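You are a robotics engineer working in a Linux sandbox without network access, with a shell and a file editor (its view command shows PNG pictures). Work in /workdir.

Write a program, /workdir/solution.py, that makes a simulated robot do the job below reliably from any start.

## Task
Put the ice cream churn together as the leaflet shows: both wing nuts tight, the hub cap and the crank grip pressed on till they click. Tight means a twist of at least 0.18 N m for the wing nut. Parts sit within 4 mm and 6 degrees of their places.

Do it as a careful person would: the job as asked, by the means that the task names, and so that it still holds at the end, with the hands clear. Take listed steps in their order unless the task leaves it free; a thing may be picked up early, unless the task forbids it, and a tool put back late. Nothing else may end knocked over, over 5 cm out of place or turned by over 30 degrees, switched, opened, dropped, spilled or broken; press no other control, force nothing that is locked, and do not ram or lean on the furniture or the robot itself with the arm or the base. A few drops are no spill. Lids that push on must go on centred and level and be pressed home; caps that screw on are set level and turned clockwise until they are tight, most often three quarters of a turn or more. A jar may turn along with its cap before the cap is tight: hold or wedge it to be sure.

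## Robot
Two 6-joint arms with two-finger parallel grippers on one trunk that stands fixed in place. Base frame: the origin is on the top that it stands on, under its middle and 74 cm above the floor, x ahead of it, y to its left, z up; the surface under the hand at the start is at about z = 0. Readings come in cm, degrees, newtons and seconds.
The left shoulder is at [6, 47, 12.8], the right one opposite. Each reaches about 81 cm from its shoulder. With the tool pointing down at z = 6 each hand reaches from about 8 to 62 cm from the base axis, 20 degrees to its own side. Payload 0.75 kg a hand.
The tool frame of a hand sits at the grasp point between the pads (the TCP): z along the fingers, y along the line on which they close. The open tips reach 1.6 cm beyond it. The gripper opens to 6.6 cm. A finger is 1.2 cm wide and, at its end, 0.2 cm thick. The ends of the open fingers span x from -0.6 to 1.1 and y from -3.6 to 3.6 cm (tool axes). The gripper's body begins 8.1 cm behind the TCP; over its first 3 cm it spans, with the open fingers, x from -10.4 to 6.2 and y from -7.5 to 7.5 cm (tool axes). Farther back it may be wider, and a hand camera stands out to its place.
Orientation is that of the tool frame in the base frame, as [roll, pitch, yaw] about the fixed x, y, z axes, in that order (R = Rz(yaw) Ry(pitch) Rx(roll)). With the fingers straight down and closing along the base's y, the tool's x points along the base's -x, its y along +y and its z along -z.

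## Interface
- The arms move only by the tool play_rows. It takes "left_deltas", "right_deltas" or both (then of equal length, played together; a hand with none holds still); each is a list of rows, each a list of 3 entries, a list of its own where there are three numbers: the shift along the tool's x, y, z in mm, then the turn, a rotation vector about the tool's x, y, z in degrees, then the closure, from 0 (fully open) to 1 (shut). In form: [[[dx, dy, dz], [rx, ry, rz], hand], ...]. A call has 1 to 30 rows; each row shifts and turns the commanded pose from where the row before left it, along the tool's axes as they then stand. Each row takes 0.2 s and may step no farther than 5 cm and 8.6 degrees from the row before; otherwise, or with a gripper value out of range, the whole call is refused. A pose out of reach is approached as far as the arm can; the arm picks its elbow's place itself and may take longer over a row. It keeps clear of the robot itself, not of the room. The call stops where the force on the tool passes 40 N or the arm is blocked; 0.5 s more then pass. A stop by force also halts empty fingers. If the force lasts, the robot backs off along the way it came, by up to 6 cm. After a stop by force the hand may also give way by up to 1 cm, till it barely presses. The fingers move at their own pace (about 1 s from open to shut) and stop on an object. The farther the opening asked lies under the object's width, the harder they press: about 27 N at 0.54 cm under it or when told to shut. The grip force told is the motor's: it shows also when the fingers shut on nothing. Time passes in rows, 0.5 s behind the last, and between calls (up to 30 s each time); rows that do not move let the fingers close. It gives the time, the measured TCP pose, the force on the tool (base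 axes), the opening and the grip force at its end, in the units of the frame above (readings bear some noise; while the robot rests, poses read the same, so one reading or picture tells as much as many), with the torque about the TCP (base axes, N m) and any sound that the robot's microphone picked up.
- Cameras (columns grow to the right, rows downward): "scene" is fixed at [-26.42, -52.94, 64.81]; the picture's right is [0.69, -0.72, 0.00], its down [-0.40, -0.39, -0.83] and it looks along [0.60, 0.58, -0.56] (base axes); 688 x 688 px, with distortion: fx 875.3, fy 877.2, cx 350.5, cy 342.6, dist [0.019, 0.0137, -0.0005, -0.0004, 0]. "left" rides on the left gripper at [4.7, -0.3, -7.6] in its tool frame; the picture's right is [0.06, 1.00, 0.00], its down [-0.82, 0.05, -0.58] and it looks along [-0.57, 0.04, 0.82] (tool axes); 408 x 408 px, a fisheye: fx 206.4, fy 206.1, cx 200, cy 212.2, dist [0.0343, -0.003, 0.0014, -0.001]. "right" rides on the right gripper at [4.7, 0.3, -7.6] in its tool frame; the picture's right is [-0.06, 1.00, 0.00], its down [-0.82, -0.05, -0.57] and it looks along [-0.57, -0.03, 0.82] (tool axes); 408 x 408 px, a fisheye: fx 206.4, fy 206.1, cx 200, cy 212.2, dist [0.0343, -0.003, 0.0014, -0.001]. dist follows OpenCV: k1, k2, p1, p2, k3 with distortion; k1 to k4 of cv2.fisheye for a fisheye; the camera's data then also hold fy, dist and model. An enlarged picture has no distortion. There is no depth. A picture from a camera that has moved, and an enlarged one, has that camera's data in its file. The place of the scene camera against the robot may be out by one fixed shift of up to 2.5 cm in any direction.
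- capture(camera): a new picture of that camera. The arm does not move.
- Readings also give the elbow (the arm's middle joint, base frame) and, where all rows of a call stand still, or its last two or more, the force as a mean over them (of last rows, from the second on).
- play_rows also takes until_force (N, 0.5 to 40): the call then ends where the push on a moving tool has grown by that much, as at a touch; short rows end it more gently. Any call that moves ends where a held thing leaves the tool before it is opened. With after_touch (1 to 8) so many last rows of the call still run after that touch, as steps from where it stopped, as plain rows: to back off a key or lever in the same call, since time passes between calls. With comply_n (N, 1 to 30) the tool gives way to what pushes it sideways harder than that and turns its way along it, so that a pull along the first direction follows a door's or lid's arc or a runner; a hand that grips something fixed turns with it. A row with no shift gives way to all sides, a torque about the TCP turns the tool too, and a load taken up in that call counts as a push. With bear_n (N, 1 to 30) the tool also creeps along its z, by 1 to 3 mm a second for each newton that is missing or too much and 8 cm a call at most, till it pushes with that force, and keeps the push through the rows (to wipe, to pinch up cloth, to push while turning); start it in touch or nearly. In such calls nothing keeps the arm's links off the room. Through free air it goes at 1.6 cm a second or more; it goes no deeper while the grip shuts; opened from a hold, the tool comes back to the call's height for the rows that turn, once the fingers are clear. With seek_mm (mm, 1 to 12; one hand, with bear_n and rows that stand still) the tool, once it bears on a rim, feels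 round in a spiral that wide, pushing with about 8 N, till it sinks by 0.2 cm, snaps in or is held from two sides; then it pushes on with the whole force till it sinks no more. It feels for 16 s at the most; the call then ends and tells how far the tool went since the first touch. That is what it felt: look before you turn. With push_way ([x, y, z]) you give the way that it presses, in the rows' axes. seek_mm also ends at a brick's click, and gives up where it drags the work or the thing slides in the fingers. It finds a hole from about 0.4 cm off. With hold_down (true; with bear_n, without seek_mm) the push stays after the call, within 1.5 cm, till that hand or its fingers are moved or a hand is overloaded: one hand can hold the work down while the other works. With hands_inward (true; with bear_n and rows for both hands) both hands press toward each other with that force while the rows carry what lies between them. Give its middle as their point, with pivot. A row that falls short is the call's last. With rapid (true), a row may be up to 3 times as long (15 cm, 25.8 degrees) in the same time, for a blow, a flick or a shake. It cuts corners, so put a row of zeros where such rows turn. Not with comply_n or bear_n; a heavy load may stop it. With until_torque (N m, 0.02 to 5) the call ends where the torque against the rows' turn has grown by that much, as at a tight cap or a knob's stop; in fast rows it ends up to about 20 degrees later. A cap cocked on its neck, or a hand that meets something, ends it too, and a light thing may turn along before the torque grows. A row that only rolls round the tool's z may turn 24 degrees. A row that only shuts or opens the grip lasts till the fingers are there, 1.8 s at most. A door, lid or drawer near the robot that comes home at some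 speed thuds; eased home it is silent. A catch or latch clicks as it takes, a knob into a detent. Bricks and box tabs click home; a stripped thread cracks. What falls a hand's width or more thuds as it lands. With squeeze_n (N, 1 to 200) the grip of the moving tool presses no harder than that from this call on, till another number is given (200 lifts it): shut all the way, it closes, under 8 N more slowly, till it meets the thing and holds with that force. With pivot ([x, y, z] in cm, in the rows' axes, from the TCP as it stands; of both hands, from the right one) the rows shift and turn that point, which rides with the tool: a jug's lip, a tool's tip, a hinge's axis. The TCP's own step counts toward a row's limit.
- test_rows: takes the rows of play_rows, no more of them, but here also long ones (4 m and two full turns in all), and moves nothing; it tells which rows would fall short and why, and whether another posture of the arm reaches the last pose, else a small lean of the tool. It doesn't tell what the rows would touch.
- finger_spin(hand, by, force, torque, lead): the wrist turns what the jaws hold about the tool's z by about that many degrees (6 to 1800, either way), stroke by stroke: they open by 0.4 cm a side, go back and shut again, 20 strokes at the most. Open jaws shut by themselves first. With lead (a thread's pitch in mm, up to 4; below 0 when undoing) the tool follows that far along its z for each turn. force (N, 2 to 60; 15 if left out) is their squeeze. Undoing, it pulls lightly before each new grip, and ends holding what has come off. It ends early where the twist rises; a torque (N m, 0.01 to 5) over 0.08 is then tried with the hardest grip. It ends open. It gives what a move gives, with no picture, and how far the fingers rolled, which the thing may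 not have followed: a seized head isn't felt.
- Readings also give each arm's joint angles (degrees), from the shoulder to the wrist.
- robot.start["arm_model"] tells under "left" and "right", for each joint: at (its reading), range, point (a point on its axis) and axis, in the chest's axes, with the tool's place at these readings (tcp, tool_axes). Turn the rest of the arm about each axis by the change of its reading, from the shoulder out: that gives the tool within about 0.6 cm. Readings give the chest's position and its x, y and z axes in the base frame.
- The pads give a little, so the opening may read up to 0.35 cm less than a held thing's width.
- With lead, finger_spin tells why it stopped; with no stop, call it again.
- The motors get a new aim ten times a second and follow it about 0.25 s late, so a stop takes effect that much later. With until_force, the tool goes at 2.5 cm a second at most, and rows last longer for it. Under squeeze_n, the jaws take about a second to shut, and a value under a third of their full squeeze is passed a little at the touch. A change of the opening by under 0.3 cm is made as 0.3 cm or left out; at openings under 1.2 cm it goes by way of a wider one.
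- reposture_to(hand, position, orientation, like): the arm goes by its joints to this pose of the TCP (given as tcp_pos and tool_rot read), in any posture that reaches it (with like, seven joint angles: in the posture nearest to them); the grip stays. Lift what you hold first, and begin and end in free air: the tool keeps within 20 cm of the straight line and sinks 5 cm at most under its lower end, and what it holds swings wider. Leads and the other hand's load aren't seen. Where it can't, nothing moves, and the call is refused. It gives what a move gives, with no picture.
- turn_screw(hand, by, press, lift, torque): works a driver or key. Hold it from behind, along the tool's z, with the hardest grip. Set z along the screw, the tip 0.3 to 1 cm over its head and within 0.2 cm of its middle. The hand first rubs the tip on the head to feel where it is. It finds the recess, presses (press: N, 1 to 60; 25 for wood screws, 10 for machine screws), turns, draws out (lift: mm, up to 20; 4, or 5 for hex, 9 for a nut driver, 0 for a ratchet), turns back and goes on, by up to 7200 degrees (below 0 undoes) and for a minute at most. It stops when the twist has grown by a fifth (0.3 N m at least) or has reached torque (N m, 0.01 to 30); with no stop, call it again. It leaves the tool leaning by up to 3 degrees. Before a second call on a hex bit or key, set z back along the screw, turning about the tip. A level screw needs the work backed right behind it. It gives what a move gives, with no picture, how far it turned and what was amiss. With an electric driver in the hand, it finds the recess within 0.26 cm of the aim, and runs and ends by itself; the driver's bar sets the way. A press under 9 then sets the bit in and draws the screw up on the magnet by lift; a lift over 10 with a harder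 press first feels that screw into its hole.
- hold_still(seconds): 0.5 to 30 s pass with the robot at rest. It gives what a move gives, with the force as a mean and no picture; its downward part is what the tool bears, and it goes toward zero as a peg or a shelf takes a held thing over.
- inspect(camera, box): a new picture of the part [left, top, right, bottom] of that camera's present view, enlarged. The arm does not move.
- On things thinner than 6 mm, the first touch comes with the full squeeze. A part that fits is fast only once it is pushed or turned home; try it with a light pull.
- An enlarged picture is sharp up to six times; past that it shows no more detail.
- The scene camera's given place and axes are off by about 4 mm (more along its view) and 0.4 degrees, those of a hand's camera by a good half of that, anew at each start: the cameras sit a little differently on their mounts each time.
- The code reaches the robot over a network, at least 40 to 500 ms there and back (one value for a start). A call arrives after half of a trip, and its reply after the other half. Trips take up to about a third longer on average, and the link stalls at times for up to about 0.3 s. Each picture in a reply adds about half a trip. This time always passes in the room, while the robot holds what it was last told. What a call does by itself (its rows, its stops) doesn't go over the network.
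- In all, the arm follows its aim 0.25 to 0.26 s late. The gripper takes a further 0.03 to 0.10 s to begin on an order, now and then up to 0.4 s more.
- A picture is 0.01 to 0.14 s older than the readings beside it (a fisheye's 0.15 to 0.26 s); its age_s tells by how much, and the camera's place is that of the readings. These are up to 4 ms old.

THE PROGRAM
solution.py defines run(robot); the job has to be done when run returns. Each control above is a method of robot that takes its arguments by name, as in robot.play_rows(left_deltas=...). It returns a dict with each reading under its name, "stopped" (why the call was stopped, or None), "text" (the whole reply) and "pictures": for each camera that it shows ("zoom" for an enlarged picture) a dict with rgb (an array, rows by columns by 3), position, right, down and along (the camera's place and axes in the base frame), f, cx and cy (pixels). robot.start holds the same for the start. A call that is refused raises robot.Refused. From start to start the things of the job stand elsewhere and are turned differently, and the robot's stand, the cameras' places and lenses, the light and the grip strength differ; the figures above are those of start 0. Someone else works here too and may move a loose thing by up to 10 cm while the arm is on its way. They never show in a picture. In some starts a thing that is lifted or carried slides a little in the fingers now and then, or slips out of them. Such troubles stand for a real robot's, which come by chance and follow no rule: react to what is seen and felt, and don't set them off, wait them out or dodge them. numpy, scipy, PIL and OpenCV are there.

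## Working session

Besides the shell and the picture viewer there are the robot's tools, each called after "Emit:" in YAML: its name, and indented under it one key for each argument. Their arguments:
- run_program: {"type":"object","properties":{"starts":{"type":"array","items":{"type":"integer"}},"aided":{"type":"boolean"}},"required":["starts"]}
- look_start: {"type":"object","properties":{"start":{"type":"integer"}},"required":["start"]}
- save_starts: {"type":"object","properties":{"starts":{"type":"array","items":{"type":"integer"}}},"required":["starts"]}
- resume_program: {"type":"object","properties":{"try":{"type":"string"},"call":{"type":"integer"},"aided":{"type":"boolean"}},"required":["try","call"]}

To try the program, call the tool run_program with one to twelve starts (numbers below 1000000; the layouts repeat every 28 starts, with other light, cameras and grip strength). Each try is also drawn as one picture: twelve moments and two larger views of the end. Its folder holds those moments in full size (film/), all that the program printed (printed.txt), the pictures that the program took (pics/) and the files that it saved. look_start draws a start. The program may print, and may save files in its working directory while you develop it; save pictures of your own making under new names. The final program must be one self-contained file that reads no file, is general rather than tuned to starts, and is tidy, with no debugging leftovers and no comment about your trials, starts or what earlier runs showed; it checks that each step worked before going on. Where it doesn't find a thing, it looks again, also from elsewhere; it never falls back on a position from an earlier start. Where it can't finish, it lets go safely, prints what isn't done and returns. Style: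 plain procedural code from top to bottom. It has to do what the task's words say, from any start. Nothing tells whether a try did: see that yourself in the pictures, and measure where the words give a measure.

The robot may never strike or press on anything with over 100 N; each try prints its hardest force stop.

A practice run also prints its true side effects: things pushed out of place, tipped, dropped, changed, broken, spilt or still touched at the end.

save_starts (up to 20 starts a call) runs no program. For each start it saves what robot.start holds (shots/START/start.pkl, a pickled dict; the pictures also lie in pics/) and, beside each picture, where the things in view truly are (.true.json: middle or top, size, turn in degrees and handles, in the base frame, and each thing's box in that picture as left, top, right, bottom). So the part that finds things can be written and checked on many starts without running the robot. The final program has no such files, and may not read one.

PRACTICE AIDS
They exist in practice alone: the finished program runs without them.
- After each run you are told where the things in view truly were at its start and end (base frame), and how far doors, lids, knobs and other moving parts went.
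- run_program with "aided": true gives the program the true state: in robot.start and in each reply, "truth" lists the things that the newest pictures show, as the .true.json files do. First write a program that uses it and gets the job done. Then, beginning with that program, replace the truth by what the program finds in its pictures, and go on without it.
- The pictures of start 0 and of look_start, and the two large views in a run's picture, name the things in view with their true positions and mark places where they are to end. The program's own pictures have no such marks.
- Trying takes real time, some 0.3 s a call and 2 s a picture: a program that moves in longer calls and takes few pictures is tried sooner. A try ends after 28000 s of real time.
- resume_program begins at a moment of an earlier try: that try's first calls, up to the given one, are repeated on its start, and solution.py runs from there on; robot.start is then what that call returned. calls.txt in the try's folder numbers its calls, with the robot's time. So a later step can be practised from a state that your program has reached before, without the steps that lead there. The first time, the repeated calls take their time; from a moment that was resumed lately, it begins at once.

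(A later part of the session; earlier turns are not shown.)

```bash
cd /workdir; ls runs/004_start0 runs/004_start0/pics; cat runs/004_start0/calls.txt; head -c 2500 runs/004_start0/printed.txt
```

```text
runs/004_start0:
calls.txt
film
film.png
pics
printed.txt
solution.py

runs/004_start0/pics:
000_left.json
000_left.png
000_right.json
000_right.png
000_scene.json
000_scene.png
003_scene.json
003_scene.png
004_zoom.json
004_zoom.png
005_zoom.json
005_zoom.png
006_zoom.json
006_zoom.png
007_zoom.json
007_zoom.png
008_zoom.json
008_zoom.png
009_zoom.json
009_zoom.png
010_zoom.json
010_zoom.png
011_zoom.json
011_zoom.png
012_zoom.json
012_zoom.png
013_zoom.json
013_zoom.png
1 2.2 s reposture_to
2 4.2 s reposture_to
3 4.3 s capture
4 4.5 s inspect
5 4.6 s inspect
6 4.8 s inspect
7 5.0 s inspect
8 5.1 s inspect
9 5.3 s inspect
10 5.4 s inspect
11 5.6 s inspect
12 5.8 s inspect
13 5.9 s inspect
time_s: 2.2
left_tcp_pos: [32.47, 13.74, 24.84]
left_tool_rot: [179.3, -0.6, 179.8]
left_ft_force: [-1.3, 2.5, -1.3]
left_torque: [-0.1, -0.05, -0.01]
left_gripper_width: 6.6
left_grasp_force: 0.0
left_joint angles: [51.5, 14.2, 0.0, 67.3, 0.1, 99.3, 51.2]
left_elbow: [14.21, 36.68, 40.39]
right_tcp_pos: [25.32, -55.12, 29.79]
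right_tool_rot: [179.8, -0.5, -179.9]
right_ft_force: [2.6, -1.1, 1.5]
right_torque: [-0.11, -0.09, 0.0]
right_gripper_width: 6.6
right_grasp_force: 0.1
right_joint angles: [-22.7, -26.2, 0.0, 101.9, 0.0, 104.9, -22.9]
right_elbow: [-1.3, -43.88, 42.29]
chest position: [-0.0, 0.0, 12.81]
chest axes: [[1.0, -0.0001, 0.0], [0.0001, 1.0, 0.0], [0.0, 0.0, 1.0]]
time_s: 4.2
left_tcp_pos: [30.47, 50.03, 34.63]
left_tool_rot: [180.0, -0.6, 179.8]
left_ft_force: [2.1, 1.0, 1.6]
left_torque: [0.02, -0.12, 0.0]
left_gripper_width: 6.6
left_grasp_force: 0.0
left_joint angles: [-7.0, -16.7, 0.0, 84.4, -0.1, 112.9, -7.3]
left_elbow: [3.11, 46.6, 43.31]
right_tcp_pos: [25.27, -55.12, 29.77]
right_tool_rot: [179.8, -0.5, -179.9]
right_ft_force: [2.6, 0.2, 1.0]
right_torque: [-0.09, -0.08, -0.01]
right_gripper_width: 6.6
right_grasp_force: 0.0
right_joint angles: [-22.8, -26.3, 0.0, 102.0, 0.0, 104.9, -23.0]
right_elbow: [-1.3, -43.88, 42.29]
chest position: [-0.0, 0.0, 12.81]
chest axes: [[1.0, 0.0001, 0.0], [-0.0001, 1.0, 0.0], [0.0, 0.0, 1.0]]
taken dict_keys(['stopped', 'text', 'taken', 'pictures'])
[320, 80, 660, 420] {'position': array([-26.42, -52.94,  64.81]), 'right': array([ 0.6942, -0.7198,  0.    ]), 'down': array([-0.403 , -0.3887, -0.8286]), 'along': array([ 0.5964,  0.5752, -0.5599]), 'f': 1774.6, 'cx': 61.8, 'cy': 530.6, 'age_s': 0.118, 'rgb': (688, 688, 3)} None
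[340, 90, 510, 260] {'position': array([-26.42, -52.94,  64.81]), 'right': array([ 0.6942, -0.7198,  0.    ]), 'down': array([-0.403 , -0.3887, -0.8286]), 'along': array([ 0.5964,  0.5752, -0.5599]), 'f': 3545.0, 'cx': 42.4, 'cy': 1020.0, 'age_s': 0.088, 'rgb': (688, 688, 3)} None
[480, 130, 650, 300] {'position': array([-26.42, -52.94,  64.81]), 'right': array([ 0.6942, -0.7198,  0.    ]), 'down': array([-0.403 , -0.3887, -0.8286]), 'along': array([ 0.5964,  0.5752, -0.5599]), 'f': 3550.1, 'cx': -524.5, 'cy': 859.3, 'age_s': 0.114, 'rgb': (688, 688, 3)} None
[310, 200, 480, 370] {'position': array([-26.42, -52.94,  64.81]), 'right': array([ 0.6942, -0.7198,  0.    ]), 'down': array([-0.403 , -0.3887, -0.8286]), 'along': array([ 0.5964,  0.5752, -0.5599]), 'f': 3543.4, 'cx':
```

View /workdir/runs/004_start0/pics/004_zoom.png

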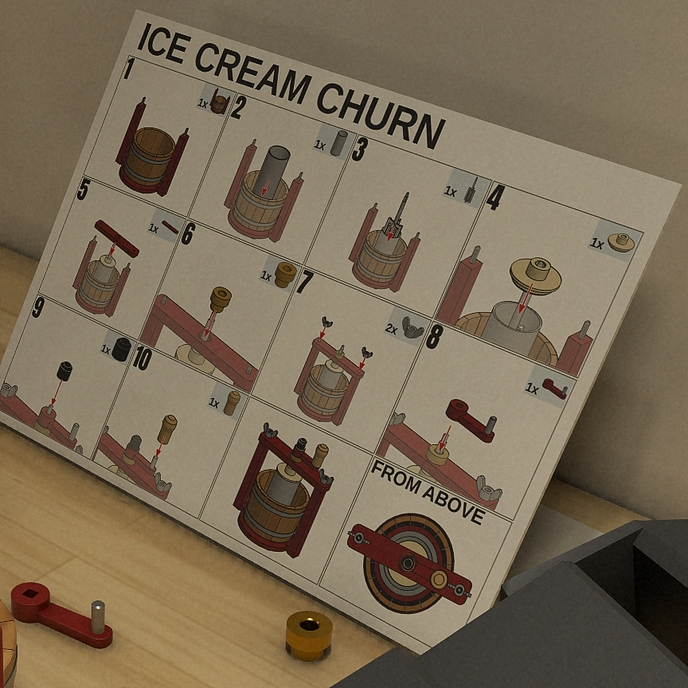

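```bash
cd /workdir; cat > mont.py <<'EOF'
import sys
from PIL import Image
def mont(files,out,cols=2,size=None):
    ims=[Image.open(f).convert('RGB') if isinstance(f,str) else Image.fromarray(f) for f in files]
    if size: ims=[i.resize((size,int(size*i.height/i.width)),Image.LANCZOS) for i in ims]
    w=max(i.width for i in ims);h=max(i.height for i in ims)
    rows=(len(ims)+cols-1)//cols
    M=Image.new('RGB',(w*cols,h*rows))
    for k,i in enumerate(ims): M.paste(i,((k%cols)*w,(k//cols)*h))
    M.save(out)
if __name__=='__main__':
    mont(sys.argv[4:],sys.argv[1],int(sys.argv[2]),int(sys.argv[3]) or None)
EOF
python3 mont.py pics/a.png 2 0 runs/004_start0/pics/00{5,6,7,8}_zoom.png; python3 mont.py pics/b.png 2 0 runs/004_start0/pics/{009,010,011,012}_zoom.png
```

```text
(no output)
```

View /workdir/pics/a.png

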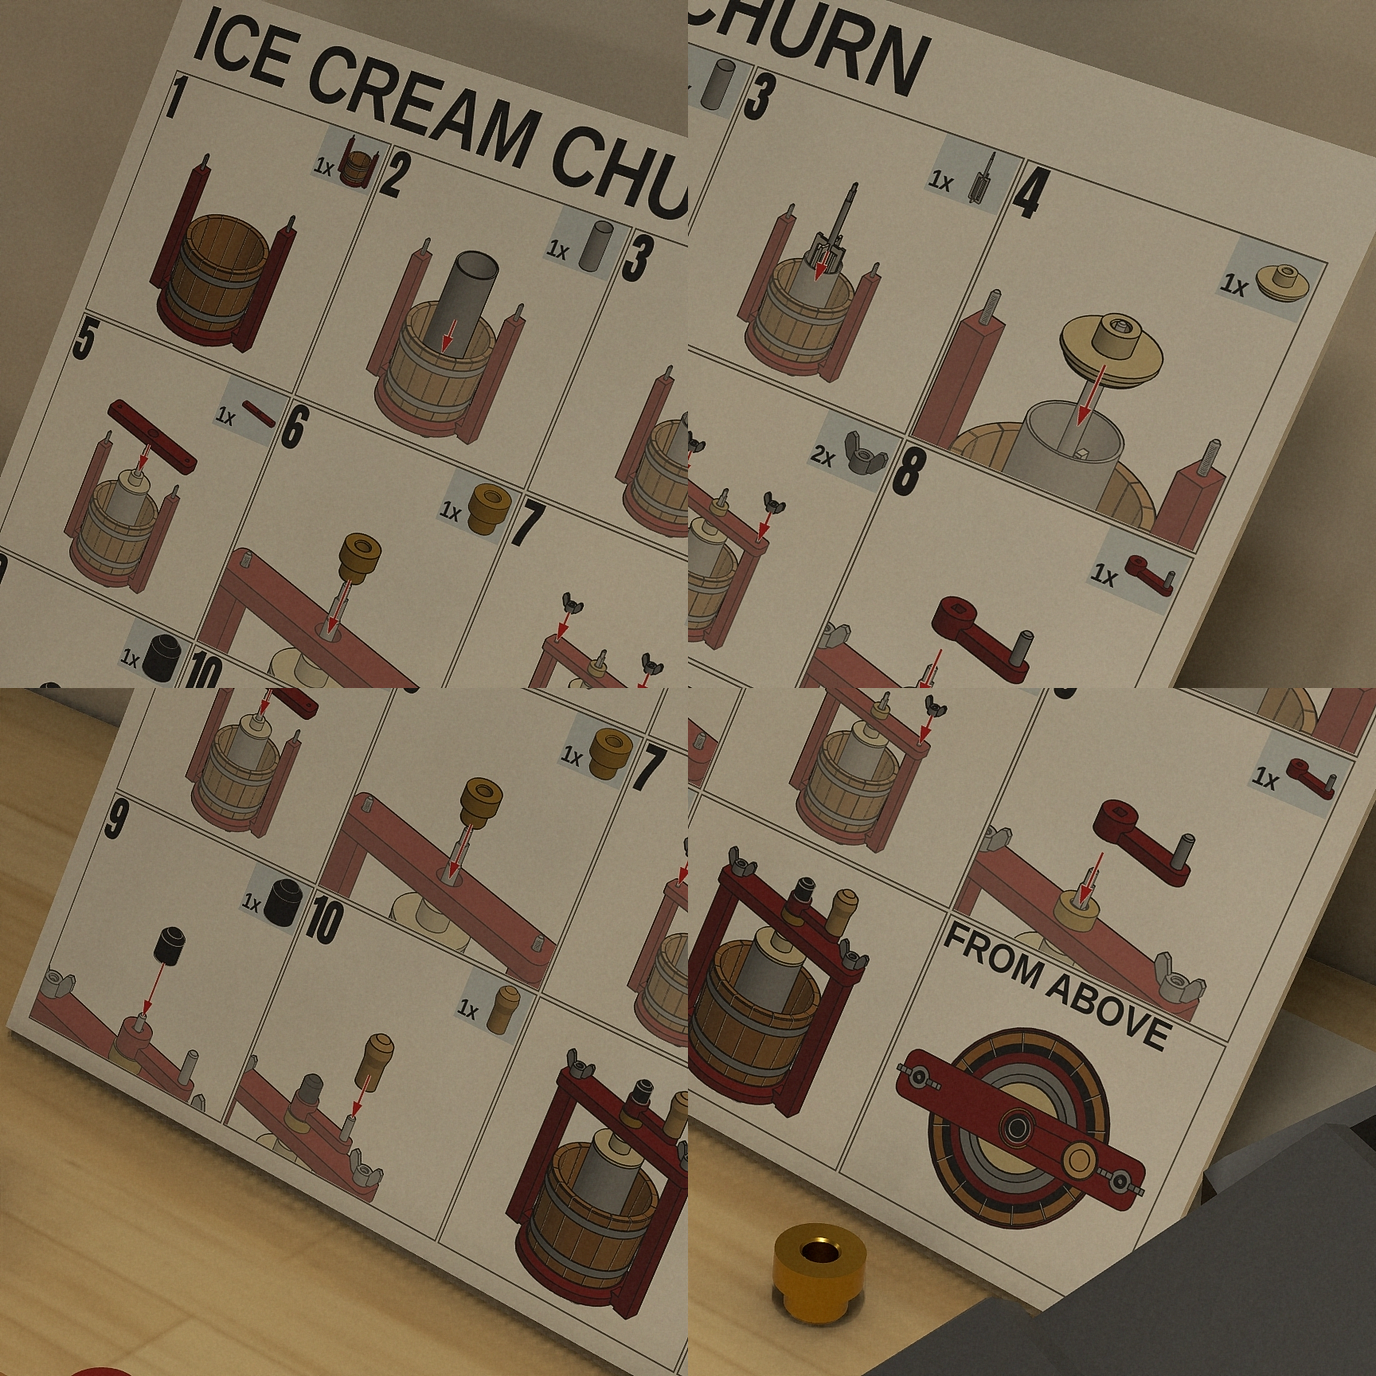

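View /workdir/pics/b.png

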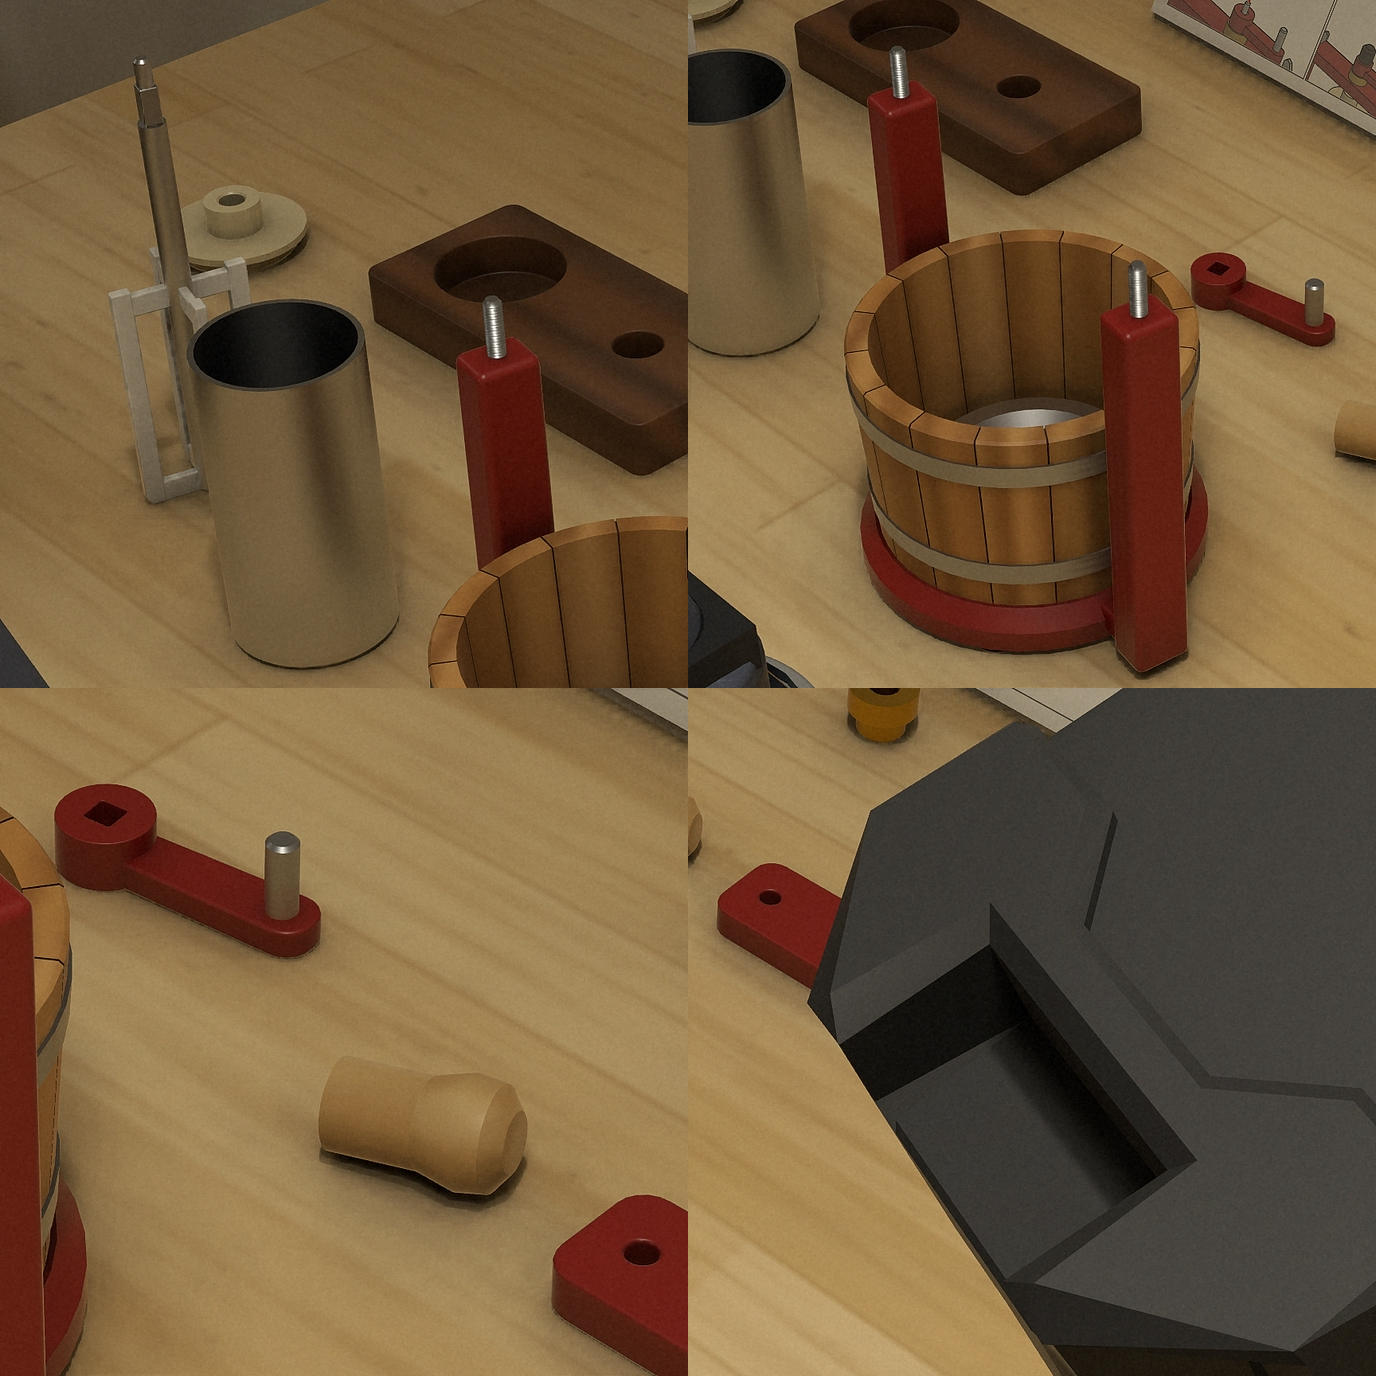

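```bash
cd /workdir; python3 mont.py pics/a.png 3 520 shots/{2,3,4,5,7,14,19,21,27}/pics/000_scene.png
```

```text
(no output)
```

View /workdir/pics/a.png

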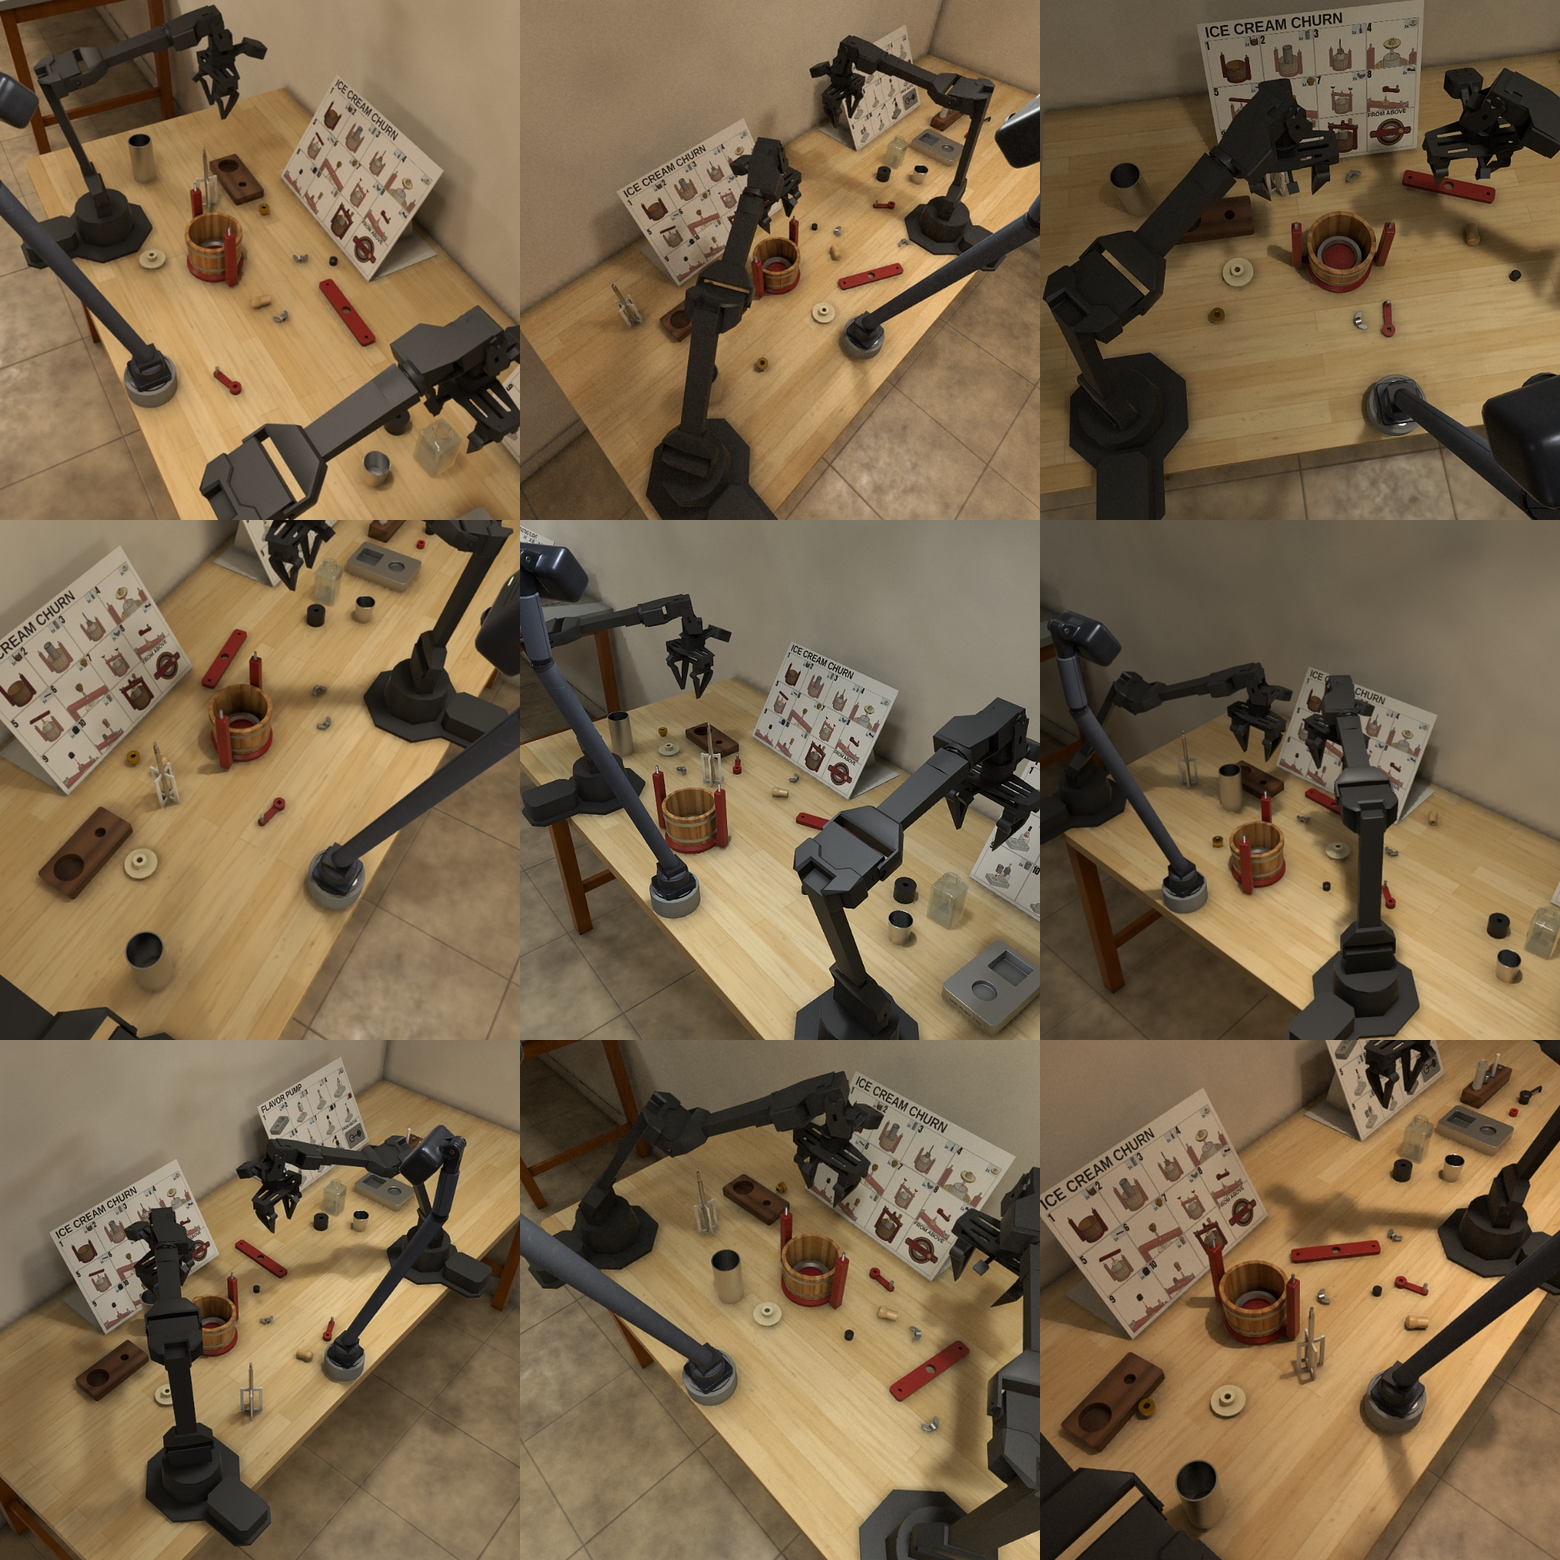

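```bash
cd /workdir; mkdir -p src; cat > solution.py <<'EOF'
import numpy as np, pickle, os, sys, time
from scipy.spatial.transform import Rotation as Rot
def run(robot):
    print(os.getcwd(), sys.version, os.cpu_count(), os.path.exists('/workdir/mont.py'))
    print([a for a in dir(robot) if not a.startswith('_')])
    def show(tag,r):
        print(tag, r["time_s"], r["left_tcp_pos"], r["left_tool_rot"], r["left_ft_force"], r["left_joint angles"], r["stopped"], list(r.get("pictures",{}).keys()))
    r=robot.start; show('start',r)
    def rows(rs,**k):
        t=time.time(); r=robot.play_rows(left_deltas=rs,**k); show(f"{rs[0]}x{len(rs)} rt={time.time()-t:.2f}",r); return r
    r=rows([[[0,0,0],[0,0,0],0]]); print(r['text'])
    for i in range(3): rows([[[0,0,0],[0,0,0],0]])
    for ax in range(3):
        for sgn in (1,-1,-1,1):
            for i in range(5):
                d=[0,0,0]; d[ax]=sgn*1.0
                rows([[d,[0,0,0],0]])
    rows([[[0,20,0],[0,0,0],0]]*5)
    rows([[[0,-20,0],[0,0,0],0]]*5)
    rows([[[20,0,0],[0,0,0],0]]*5)
    rows([[[-20,0,0],[0,0,0],0]]*5)
    rows([[[0,0,-20],[0,0,0],0]]*2)
    rows([[[0,0,20],[0,0,0],0]]*2)
    r=robot.test_rows(left_deltas=[[[0,-300,0],[0,0,0],0]]); print(r)
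    r=robot.hold_still(seconds=2); show('hold',r)
EOF
```

```text
(no output)
```

Emit:
run_program:
  starts: [0]

```text
start 0: the program ran to its end; ended at 63 s after 72 calls; force stops 0; side effects: none; picture: runs/005_start0/film.png
truly, at the start (base frame, cm): churn tub middle [18.2, 3.6, 8.8], turned -101.0 degrees; freezer can middle [18.9, 22.7, 5.8], turned 106.0 degrees; dasher middle [21.3, 32.6, 9.0], turned 75.0 degrees; can lid middle [32.7, 47.0, 1.2], turned 127.0 degrees; churn bridge middle [30.9, -17.5, 0.6], turned -90.0 degrees; brass bush middle [42.4, -5.4, 1.1], turned 62.0 degrees; churn crank middle [34.3, 7.0, 1.4], turned -81.0 degrees; wing nut middle [10.4, -13.3, 0.8], turned 101.0 degrees; wing nut middle [29.9, -31.1, 0.8], turned -150.0 degrees; hub cap middle [46.0, -20.8, 0.9], turned 79.0 degrees; crank grip middle [30.8, -3.4, 1.2], turned 109.0 degrees; dasher block middle [36.8, 29.5, 1.2], turned -90.0 degrees; ice cream churn leaflet middle [56.8, 7.0, 13.3], turned -93.0 degrees; pump collar middle [32.8, -49.0, 1.7], turned -90.0 degrees
truly, at the end (base frame, cm): churn tub middle [18.2, 3.6, 8.8], turned -101.0 degrees; freezer can middle [18.9, 22.7, 5.8], turned 106.0 degrees; dasher middle [21.3, 32.6, 9.0], turned 75.0 degrees; can lid middle [32.7, 47.0, 1.2], turned 127.0 degrees; churn bridge middle [30.9, -17.5, 0.6], turned -90.0 degrees; brass bush middle [42.4, -5.4, 1.1], turned 62.0 degrees; churn crank middle [34.3, 7.0, 1.4], turned -81.0 degrees; wing nut middle [10.4, -13.3, 0.8], turned 101.0 degrees; wing nut middle [29.9, -31.1, 0.8], turned -150.0 degrees; hub cap middle [46.0, -20.8, 0.9], turned 79.0 degrees; crank grip middle [30.8, -3.4, 1.2], turned 109.0 degrees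; dasher block middle [36.8, 29.5, 1.2], turned -90.0 degrees; ice cream churn leaflet middle [56.8, 7.0, 13.3], turned -93.0 degrees; pump collar middle [32.8, -49.0, 1.7], turned -90.0 degrees
.1] [51.5, 14.7, 0.0, 67.1, 0.0, 99.8, 51.2] None []
[[0, 0, -1.0], [0, 0, 0], 0]x1 rt=0.43 47.0 [32.45, 13.73, 24.89] [178.8, -0.9, 179.8] [-1.1, 2.1, -1.9] [51.5, 14.7, 0.0, 66.6, 0.0, 100.2, 51.2] None []
[[0, 0, -1.0], [0, 0, 0], 0]x1 rt=0.41 47.8 [32.47, 13.74, 24.95] [178.8, -0.9, 179.8] [-1.3, 1.6, -1.9] [51.5, 14.7, 0.0, 66.5, 0.0, 100.3, 51.2] None []
[[0, 0, 1.0], [0, 0, 0], 0]x1 rt=0.44 48.6 [32.47, 13.74, 24.96] [178.8, -0.9, 179.8] [0.9, -0.5, -0.9] [51.5, 14.7, 0.0, 66.5, 0.0, 100.3, 51.2] None []
[[0, 0, 1.0], [0, 0, 0], 0]x1 rt=0.40 49.4 [32.5, 13.7, 24.97] [178.9, -0.8, 179.8] [2.6, -3.0, 2.6] [51.5, 14.7, 0.0, 66.4, 0.0, 100.2, 51.2] None []
[[0, 0, 1.0], [0, 0, 0], 0]x1 rt=0.41 50.2 [32.51, 13.68, 24.95] [179.0, -0.7, 179.8] [2.1, -3.4, 2.7] [51.5, 14.7, 0.0, 66.5, 0.0, 100.0, 51.2] None []
[[0, 0, 1.0], [0, 0, 0], 0]x1 rt=0.41 51.0 [32.52, 13.67, 24.94] [179.1, -0.7, 179.8] [1.9, -2.8, 1.3] [51.5, 14.7, 0.0, 66.6, 0.0, 100.0, 51.2] None []
[[0, 0, 1.0], [0, 0, 0], 0]x1 rt=0.87 51.8 [32.55, 13.64, 24.81] [179.1, -0.7, 179.8] [2.7, -2.4, 2.2] [51.5, 14.7, 0.0, 66.7, 0.0, 99.8, 51.2] None []
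[[0, 20, 0], [0, 0, 0], 0]x5 rt=0.79 53.5 [32.68, 23.51, 24.76] [179.0, -1.0, 179.8] [3.3, -2.1, 2.1] [41.4, 0.3, 0.0, 85.9, -0.1, 95.2, 41.2] None []
[[0, -20, 0], [0, 0, 0], 0]x5 rt=0.79 55.1 [32.32, 13.87, 24.93] [179.3, -0.5, 179.7] [-2.3, 3.9, -1.7] [51.5, 13.7, 0.0, 68.0, 0.0, 99.2, 51.2] None []
[[20, 0, 0], [0, 0, 0], 0]x5 rt=0.76 56.7 [22.29, 13.7, 24.69] [178.7, -0.7, 179.7] [1.1, -4.0, 2.7] [63.9, 3.3, 0.0, 82.4, 0.0, 95.8, 63.6] None []
[[-20, 0, 0], [0, 0, 0], 0]x5 rt=1.20 58.3 [32.34, 13.91, 25.09] [179.4, -0.5, 179.9] [-3.6, 3.0, -2.8] [51.5, 13.8, 0.0, 67.5, 0.0, 99.5, 51.3] None []
[[0, 0, -20], [0, 0, 0], 0]x2 rt=0.49 59.3 [32.38, 13.9, 28.8] [179.3, -0.5, 179.9] [-3.2, 3.6, -3.8] [51.5, 15.8, 0.0, 57.2, 0.0, 107.8, 51.3] None []
[[0, 0, 20], [0, 0, 0], 0]x2 rt=0.54 60.3 [32.74, 13.4, 24.33] [178.5, -1.1, 179.9] [3.1, -5.1, 2.5] [51.5, 15.8, 0.0, 66.0, 0.0, 100.1, 51.3] None []
{'stopped': None, 'text': 'left hand would fall short: row 1 (row 1: the arm is stretched; short by 19.5 cm and 0.0 degrees; no clear posture reaches the last pose from here)', 'left hand would fall short': 'row 1 (row 1: the arm is stretched; short by 19.5 cm and 0.0 degrees; no clear posture reaches the last pose from here)', 'pictures': {}}
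hold 63.0 [32.72, 13.43, 24.35] [178.6, -1.1, 179.9] [3.5, -4.2, 2.1] [51.5, 15.7, 0.0, 66.2, 0.0, 99.9, 51.3] None []
```

```bash
cd /workdir; sed -n 1,6p runs/005_start0/printed.txt | cut -c1-400; sed -n 22,70p runs/005_start0/printed.txt | sed 's/, \[0, 0, 0\], 0\]x1//; s/None \[\]//; s/,//g' | cut -c1-150
```

```text
/workdir/runs/005_start0 3.13.15 (main, Aug  5 2026, 12:25:43) [GCC 15.3.0] 2 True
['Refused', 'start']
start 0.0 [32.47, 13.74, 24.82] [179.4, -0.6, 179.8] [0.0, -0.6, 0.5] [51.5, 14.2, 0.0, 67.4, 0.1, 99.3, 51.2] None ['scene', 'right', 'left']
[[0, 0, 0], [0, 0, 0], 0]x1 rt=0.45 0.8 [32.47, 13.74, 24.83] [179.3, -0.6, 179.8] [-1.7, 2.9, -1.6] [51.4, 14.2, 0.0, 67.4, 0.1, 99.3, 51.2] None []
time_s: 0.8
left_tcp_pos: [32.47, 13.74, 24.83]
right_joint angles: [51.9 16.6 0.0 63.9 0.0 100.4 51.6]
right_elbow: [14.81 -35.82 39.89]
left joints allow a turn about the tool's z of: [220.0 -120.0]
chest position: [-0.0 0.0 12.81]
chest axes: [[1.0 0.0 0.0] [0.0 1.0 0.0] [0.0 0.0 1.0]]
[[0 0 0] rt=0.43 1.6 [32.47 13.74 24.84] [179.3 -0.6 179.8] [-1.7 2.8 -2.0] [51.5 14.2 0.0 67.4 0.1 99.3 51.2] 
[[0 0 0] rt=0.41 2.4 [32.47 13.74 24.84] [179.3 -0.6 179.8] [-0.6 1.5 -2.2] [51.5 14.2 0.0 67.3 0.1 99.4 51.2] 
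[[0 0 0] rt=0.44 3.2 [32.48 13.74 24.85] [179.3 -0.6 179.8] [-0.7 1.9 -1.5] [51.5 14.3 0.0 67.3 0.1 99.4 51.2] 
[[1.0 0 0] rt=0.42 4.0 [32.48 13.73 24.86] [179.3 -0.6 179.8] [2.2 -2.0 1.3] [51.5 14.3 0.0 67.3 0.1 99.4 51.2] 
[[1.0 0 0] rt=0.43 4.8 [32.41 13.7 24.78] [179.2 -0.7 179.8] [1.3 -2.7 1.7] [51.6 14.3 0.0 67.4 0.1 99.4 51.4] 
[[1.0 0 0] rt=0.48 5.6 [32.3 13.62 24.77] [179.2 -0.7 179.8] [2.9 -2.5 2.0] [51.7 14.3 0.0 67.4 0.1 99.4 51.5] 
[[1.0 0 0] rt=0.91 6.5 [32.22 13.6 24.75] [179.1 -0.7 179.8] [2.4 -1.9 1.6] [51.8 14.3 0.0 67.5 0.1 99.4 51.6] 
[[1.0 0 0] rt=0.37 7.3 [32.18 13.58 24.68] [179.1 -0.8 179.8] [2.9 -3.0 2.9] [51.9 14.3 0.0 67.6 0.1 99.4 51.7] 
[[-1.0 0 0] rt=0.37 8.1 [32.18 13.59 24.67] [179.0 -0.8 179.8] [2.4 -2.1 1.5] [51.9 14.3 0.0 67.6 0.1 99.4 51.7] 
[[-1.0 0 0] rt=0.38 8.9 [32.17 13.6 24.67] [179.0 -0.8 179.8] [1.3 -1.1 0.2] [51.9 14.2 0.0 67.7 0.1 99.4 51.7] 
[[-1.0 0 0] rt=0.42 9.7 [32.17 13.6 24.67] [179.0 -0.8 179.8] [1.7 -0.7 1.6] [51.9 14.2 0.0 67.7 0.1 99.4 51.7] 
[[-1.0 0 0] rt=0.47 10.5 [32.19 13.62 24.67] [179.0 -0.8 179.7] [-0.7 0.9 0.1] [51.9 14.2 0.0 67.7 0.1 99.3 51.5] 
[[-1.0 0 0] rt=0.40 11.3 [32.21 13.65 24.66] [179.1 -0.8 179.7] [-1.9 2.2 -2.1] [51.8 14.2 0.0 67.7 0.1 99.3 51.5] 
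[[-1.0 0 0] rt=0.73 12.2 [32.24 13.67 24.68] [179.1 -0.8 179.7] [-1.5 1.6 -1.8] [51.8 14.2 0.0 67.7 0.1 99.3 51.4] 
[[-1.0 0 0] rt=0.41 13.0 [32.44 13.72 24.92] [179.4 -0.5 179.8] [-3.2 3.6 -2.3] [51.5 14.2 0.0 67.3 0.1 99.4 51.2] 
[[-1.0 0 0] rt=0.42 13.8 [32.54 13.72 24.92] [179.4 -0.5 179.8] [-3.2 3.3 -2.8] [51.4 14.3 0.0 67.1 0.1 99.5 51.1] 
[[-1.0 0 0] rt=0.39 14.6 [32.64 13.71 24.92] [179.4 -0.5 179.8] [-3.0 3.6 -2.8] [51.3 14.5 0.0 66.8 0.0 99.6 51.0] 
[[-1.0 0 0] rt=0.39 15.4 [32.75 13.7 24.98] [179.4 -0.5 179.7] [-3.2 2.8 -2.5] [51.2 14.7 0.0 66.5 0.0 99.7 50.9] 
[[1.0 0 0] rt=0.40 16.2 [32.77 13.69 24.99] [179.4 -0.5 179.8] [-2.1 2.9 -1.2] [51.2 14.7 0.0 66.3 0.0 99.7 50.9] 
[[1.0 0 0] rt=0.46 17.0 [32.78 13.68 25.0] [179.4 -0.5 179.8] [-0.7 0.0 0.8] [51.2 14.7 0.0 66.3 0.0 99.8 50.9] 
[[1.0 0 0] rt=0.94 17.8 [32.78 13.68 24.99] [179.4 -0.5 179.8] [0.9 -1.2 0.9] [51.2 14.8 0.0 66.3 0.0 99.8 50.9] 
[[1.0 0 0] rt=0.42 18.6 [32.75 13.72 24.84] [179.2 -0.7 179.8] [2.1 -2.8 1.9] [51.2 14.8 0.0 66.6 0.0 99.7 51.0] 
[[1.0 0 0] rt=0.41 19.4 [32.66 13.69 24.7] [179.1 -0.8 179.9] [2.1 -3.0 1.8] [51.3 14.8 0.0 66.9 0.0 99.6 51.1] 
[[0 1.0 0] rt=0.43 20.2 [32.64 13.71 24.67] [179.0 -0.8 179.9] [3.3 -3.6 1.6] [51.3 14.8 0.0 67.0 0.0 99.6 51.1] 
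[[0 1.0 0] rt=0.41 21.1 [32.6 13.74 24.59] [178.9 -0.9 179.9] [1.7 -2.5 2.4] [51.3 14.7 0.0 67.1 0.0 99.5 51.1] 
[[0 1.0 0] rt=0.41 21.9 [32.59 13.8 24.26] [178.7 -1.1 179.8] [3.4 -4.9 2.8] [51.3 14.7 0.0 67.7 0.0 99.3 51.0] 
[[0 1.0 0] rt=0.39 22.7 [32.6 13.85 24.3] [178.7 -1.1 179.8] [3.9 -4.5 2.2] [51.3 14.7 0.0 67.8 0.0 99.3 51.0] 
[[0 1.0 0] rt=0.72 23.5 [32.48 13.97 24.33] [178.6 -1.1 179.8] [3.8 -4.5 1.4] [51.2 14.4 0.0 68.1 0.0 99.3 51.0] 
[[0 -1.0 0] rt=0.39 24.3 [32.53 14.02 24.25] [178.6 -1.1 179.8] [1.1 -2.4 -0.6] [51.2 14.3 0.0 68.4 0.0 99.2 50.9] 
[[0 -1.0 0] rt=0.39 25.1 [32.54 14.02 24.27] [178.6 -1.1 179.8] [-0.7 0.5 -1.8] [51.2 14.3 0.0 68.3 0.0 99.2 50.9] 
[[0 -1.0 0] rt=0.38 25.9 [32.54 14.01 24.29] [178.6 -1.1 179.8] [-1.7 0.7 -2.3] [51.2 14.3 0.0 68.3 0.0 99.2 50.9] 
[[0 -1.0 0] rt=0.38 26.7 [32.5 14.0 24.35] [178.7 -1.0 179.9] [-0.8 0.5 -2.9] [51.2 14.3 0.0 68.2 0.0 99.2 51.1] 
[[0 -1.0 0] rt=0.42 27.5 [32.52 13.89 24.53] [179.0 -0.8 179.9] [-1.8 2.7 -1.2] [51.3 14.3 0.0 67.9 0.0 99.2 51.1] 
[[0 -1.0 0] rt=0.43 28.4 [32.52 13.84 24.77] [179.2 -0.7 179.9] [-2.8 2.9 -2.1] [51.4 14.3 0.0 67.4 0.0 99.4 51.2] 
[[0 -1.0 0] rt=0.92 29.2 [32.41 13.69 24.9] [179.3 -0.6 179.9] [-2.2 3.0 -2.5] [51.6 14.3 0.0 67.2 0.0 99.5 51.4] 
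[[0 -1.0 0] rt=0.40 30.0 [32.46 13.62 24.94] [179.3 -0.5 179.9] [-3.0 3.4 -2.7] [51.6 14.4 0.0 66.9 0.0 99.6 51.4] 
[[0 -1.0 0] rt=0.43 30.8 [32.5 13.53 24.97] [179.4 -0.5 179.8] [-2.8 5.2 -2.2] [51.6 14.6 0.0 66.5 0.0 99.7 51.4] 
[[0 -1.0 0] rt=0.44 31.6 [32.49 13.44 24.9] [179.3 -0.5 179.9] [-3.2 3.0 -3.0] [51.7 14.8 0.0 66.4 0.0 99.7 51.5] 
[[0 1.0 0] rt=0.41 32.4 [32.47 13.39 24.91] [179.3 -0.5 179.8] [-3.4 4.3 -2.6] [51.8 14.9 0.0 66.3 0.0 99.7 51.5] 
[[0 1.0 0] rt=0.42 33.2 [32.49 13.38 24.94] [179.3 -0.5 179.8] [-0.8 1.7 -1.3] [51.8 14.9 0.0 66.3 0.0 99.7 51.5] 
[[0 1.0 0] rt=0.41 34.0 [32.49 13.38 24.94] [179.3 -0.5 179.8] [0.8 -1.1 0.4] [51.8 14.9 0.0 66.2 0.0 99.7 51.5] 
[[0 1.0 0] rt=0.82 34.8 [32.47 13.4 24.89] [179.3 -0.6 179.8] [2.3 -2.0 1.7] [51.8 14.9 0.0 66.3 0.0 99.7 51.5] 
[[0 1.0 0] rt=0.44 35.6 [32.45 13.47 24.75] [179.1 -0.7 179.7] [1.9 -2.8 2.1] [51.7 14.9 0.0 66.6 0.0 99.7 51.4] 
[[0 0 1.0] rt=0.48 36.5 [32.46 13.51 24.49] [178.9 -0.9 179.7] [1.5 -2.9 2.1] [51.7 14.9 0.0 67.1 0.0 99.4 51.4] 
```

```bash
cd /workdir; cat > src/base0.py <<'EOF'
import numpy as np, cv2, pickle
from scipy.spatial.transform import Rotation
rad, deg = np.radians, np.degrees
def pose(R=None, p=(0,0,0)):
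    T=np.eye(4)
    if R is not None: T[:3,:3]=R
    T[:3,3]=p
    return T
def turn(v): return cv2.Rodrigues(np.asarray(v,float))[0]
def rotvec(R): return Rotation.from_matrix(R[:3,:3]).as_rotvec()
def rx(a): return turn([rad(a),0,0])
def ry(a): return turn([0,rad(a),0])
def rz(a): return turn([0,0,rad(a)])
def inv(T):
    return pose(T[:3,:3].T, -T[:3,:3].T@T[:3,3])
def apply(T,P): return np.asarray(P)@T[:3,:3].T+T[:3,3]
def unit(v): v=np.asarray(v,float); return v/np.linalg.norm(v,axis=-1,keepdims=True)
SH={'left':np.array([6,47,12.8]),'right':np.array([6,-47,12.8])}
L1,L2,L3,BEND=30.594,30.0,20.0,11.31
def fk(hand,q):
    R0=rz(q[0]); R1=R0@ry(q[1]+BEND); R2=R0@ry(q[1]+q[2])
    R=R2@rz(q[3])@ry(q[4])@rz(q[5])
    return pose(R,SH[hand]+R1[:,2]*L1+R2[:,2]*L2+R[:,2]*L3)
def ik(hand,T,near=None):
    w=T[:3,3]-T[:3,2]*L3-SH[hand]
    a=deg(np.arctan2(w[1],w[0])); h=np.hypot(w[0],w[1]); d=np.linalg.norm(w)
    if d>=L1+L2-1e-3: return None
    e=deg(np.arccos((d*d-L1*L1-L2*L2)/(2*L1*L2)))
    u=deg(np.arctan2(h,w[2])-np.arccos((d*d+L1*L1-L2*L2)/(2*L1*d)))
    q1=u-BEND; q2=e+BEND
    M=(rz(a)@ry(q1+q2)).T@T[:3,:3]
    p=deg(np.arccos(np.clip(M[2,2],-1,1))); r=deg(np.arctan2(M[1,2],M[0,2])); s=deg(np.arctan2(M[2,1],-M[2,0]))
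    A=np.array([a,q1,q2,r,p,s]); B=np.array([a,q1,q2,r-180*np.sign(r),-p,s-180*np.sign(s)])
    if near is None: return A
    return A if np.abs(A-near).sum()<=np.abs(B-near).sum() else B
def read_pose(r,hand):
    return pose(Rotation.from_euler('xyz',r[hand+'_tool_rot'],degrees=True).as_matrix(), r[hand+'_tcp_pos'])
def read_q(r,hand):
    j=np.array(r[hand+'_joint angles'],float)[[0,1,3,4,5,6]]
    return j*([-1,1,1,-1,1,-1] if hand=='left' else 1)
def tool(p,az=0,tilt=0,roll=0):
    return pose(rz(az)@ry(180-tilt)@rz(roll),p)
S={'cmd':{},'grip':{'left':0,'right':0},'r':None}
def init(robot):
    S['r']=robot.start
    for h in SH: S['cmd'][h]=read_pose(robot.start,h)
def play(robot,hand,poses,grip=None,**k):
    if grip is not None: S['grip'][hand]=grip
    rows=[];C=S['cmd'][hand]
    for T in poses:
        D=inv(C)@T; rows.append([(D[:3,3]*10).tolist(),deg(rotvec(D)).tolist(),S['grip'][hand]]); C=T
    for i in range(0,len(rows),30):
        r=robot.play_rows(**{hand+'_deltas':rows[i:i+30]},**k)
    S['cmd'][hand]=C; S['r']=r
    return r
def line(A,B,step=3.0,ang=7.0):
    v=rotvec(A[:3,:3].T@B[:3,:3]); n=int(max(1,np.ceil(np.linalg.norm(B[:3,3]-A[:3,3])/step),np.ceil(deg(np.linalg.norm(v))/ang)))
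    return [pose(A[:3,:3]@turn(v*i/n),A[:3,3]+(B[:3,3]-A[:3,3])*i/n) for i in range(1,n+1)]
def move(robot,hand,T,**k): return play(robot,hand,line(S['cmd'][hand],T),**k)
def repost(robot,hand,T):
    q=ik(hand,T); like=q*([-1,1,1,-1,1,-1] if hand=='left' else 1); like=np.insert(like,2,0)
    r=robot.reposture_to(hand=hand,position=T[:3,3].tolist(),orientation=Rotation.from_matrix(T[:3,:3]).as_euler('xyz',degrees=True).tolist(),like=like.tolist())
    S['cmd'][hand]=T; S['r']=r
    return r
EOF
python3 -c "
import sys; sys.path.insert(0,'src')
from base0 import *
np.set_printoptions(precision=2,suppress=True)
for s in (0,2,13):
  d=pickle.load(open(f'shots/{s}/start.pkl','rb'))
  for h in SH:
    q=read_q(d,h); T=read_pose(d,h); F=fk(h,q); print(q,ik(h,T),F[:3,3]-T[:3,3],deg(rotvec(inv(F)@T)))
    p=d['pictures'][h]; C=pose(np.array([p['right'],p['down'],p['along']]).T,p['position']); M=inv(T)@C; print('   ',M[:3,3],deg(rotvec(M)),p['f'],p['cx'],p['cy'],p['dist'])
"
cat > solution.py <<'EOF'
import sys; sys.path.insert(0,'/workdir/src')
from base0 import *
np.set_printoptions(precision=2,suppress=True,linewidth=200)
def run(robot):
    init(robot)
    repost(robot,'right',tool([30,-45,30]))
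    h='left'
    rng=np.random.default_rng(0)
    for T0 in [tool([33,13,25],-50),tool([30,30,15],-30,30)]:
      repost(robot,h,T0); q0=ik(h,T0)
      for j in range(6):
        out=[]
        for d in (2,0,-2,0):
            q=q0.copy(); q[j]+=d
            r=play(robot,h,line(S['cmd'][h],fk(h,q),0.5,0.7))
            out.append(ik(h,read_pose(r,h))[j]-q[j])
        print('joint',j,np.array(out), ik(h,read_pose(r,h))-q0)
      for amp,n,rep in [(1,10,1),(1.5,14,1),(1,8,2),(2,20,1)]:
        print(amp,n,rep)
        for t in range(4):
            q=q0+rng.normal(size=6)*1.0
            r=play(robot,h,line(S['cmd'][h],fk(h,q))); e0=read_pose(r,h)[:3,3]-fk(h,q)[:3,3]
            A=np.array([.4,.8,-.9,1.2,.6,1.2])*amp
            ps=[]
            for i in range(n): ps+= [fk(h,q+A*(-1)**i*(1-i/n))]*rep
            r=play(robot,h,ps+[fk(h,q)])
            print('  ',e0,read_pose(r,h)[:3,3]-fk(h,q)[:3,3],ik(h,read_pose(r,h))-q,r['left_ft_force'])
EOF
```

```text
[-51.5  14.2  67.4  -0.1  99.3 -51.2] [-51.44  14.09  67.51  -0.09  99.24 -51.25] [-0.02 -0.05 -0.02] [ 0.04 -0.04 -0.11]
    [ 4.82 -0.3  -7.53] [-28.02 -26.39  83.62] 206.4 200.0 212.2 [ 0.03 -0.    0.   -0.  ]
[ 51.9  16.6  63.9   0.  100.3  51.6] [ 51.93  16.51  63.95  -0.06 100.26  51.61] [ 0.01  0.01 -0.04] [-0.03 -0.1  -0.  ]
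    [ 4.67  0.29 -7.54] [-26.75 -28.49  90.19] 206.4 200.0 212.2 [ 0.03 -0.    0.   -0.  ]
[ -6.8 -10.4  89.8  -0.1 101.4  -6.7] [ -6.75 -10.47  89.85  -0.1  101.41  -6.77] [ 0.03 -0.03 -0.01] [-0.   -0.01 -0.12]
    [ 4.78 -0.31 -7.55] [-28.07 -26.43  83.7 ] 206.4 200.0 212.2 [ 0.03 -0.    0.   -0.  ]
[  0.1 -19.1  90.9   0.1 108.9   0.1] [  0.08 -19.21  90.92   0.11 108.89   0.12] [ 0.04  0.01 -0.04] [-0.01 -0.1   0.03]
    [ 4.69  0.31 -7.55] [-26.8  -28.54  90.24] 206.4 200.0 212.2 [ 0.03 -0.    0.   -0.  ]
[ 0.2 -3.8 99.2  0.2 85.4 -0.2] [ 0.16 -3.89 99.3   0.2  85.39 -0.16] [0.05 0.03 0.  ] [0.   0.   0.08]
    [ 4.79 -0.37 -7.56] [-28.03 -26.38  83.64] 206.4 200.0 212.2 [ 0.03 -0.    0.   -0.  ]
[32.5 -8.3 95.3  0.  93.9 32.3] [32.48 -8.37 95.29  0.04 93.89 32.38] [ 0.01  0.   -0.05] [-0.08 -0.06  0.1 ]
    [ 4.71  0.34 -7.53] [-26.81 -28.49  90.25] 206.4 200.0 212.2 [ 0.03 -0.    0.   -0.  ]
```

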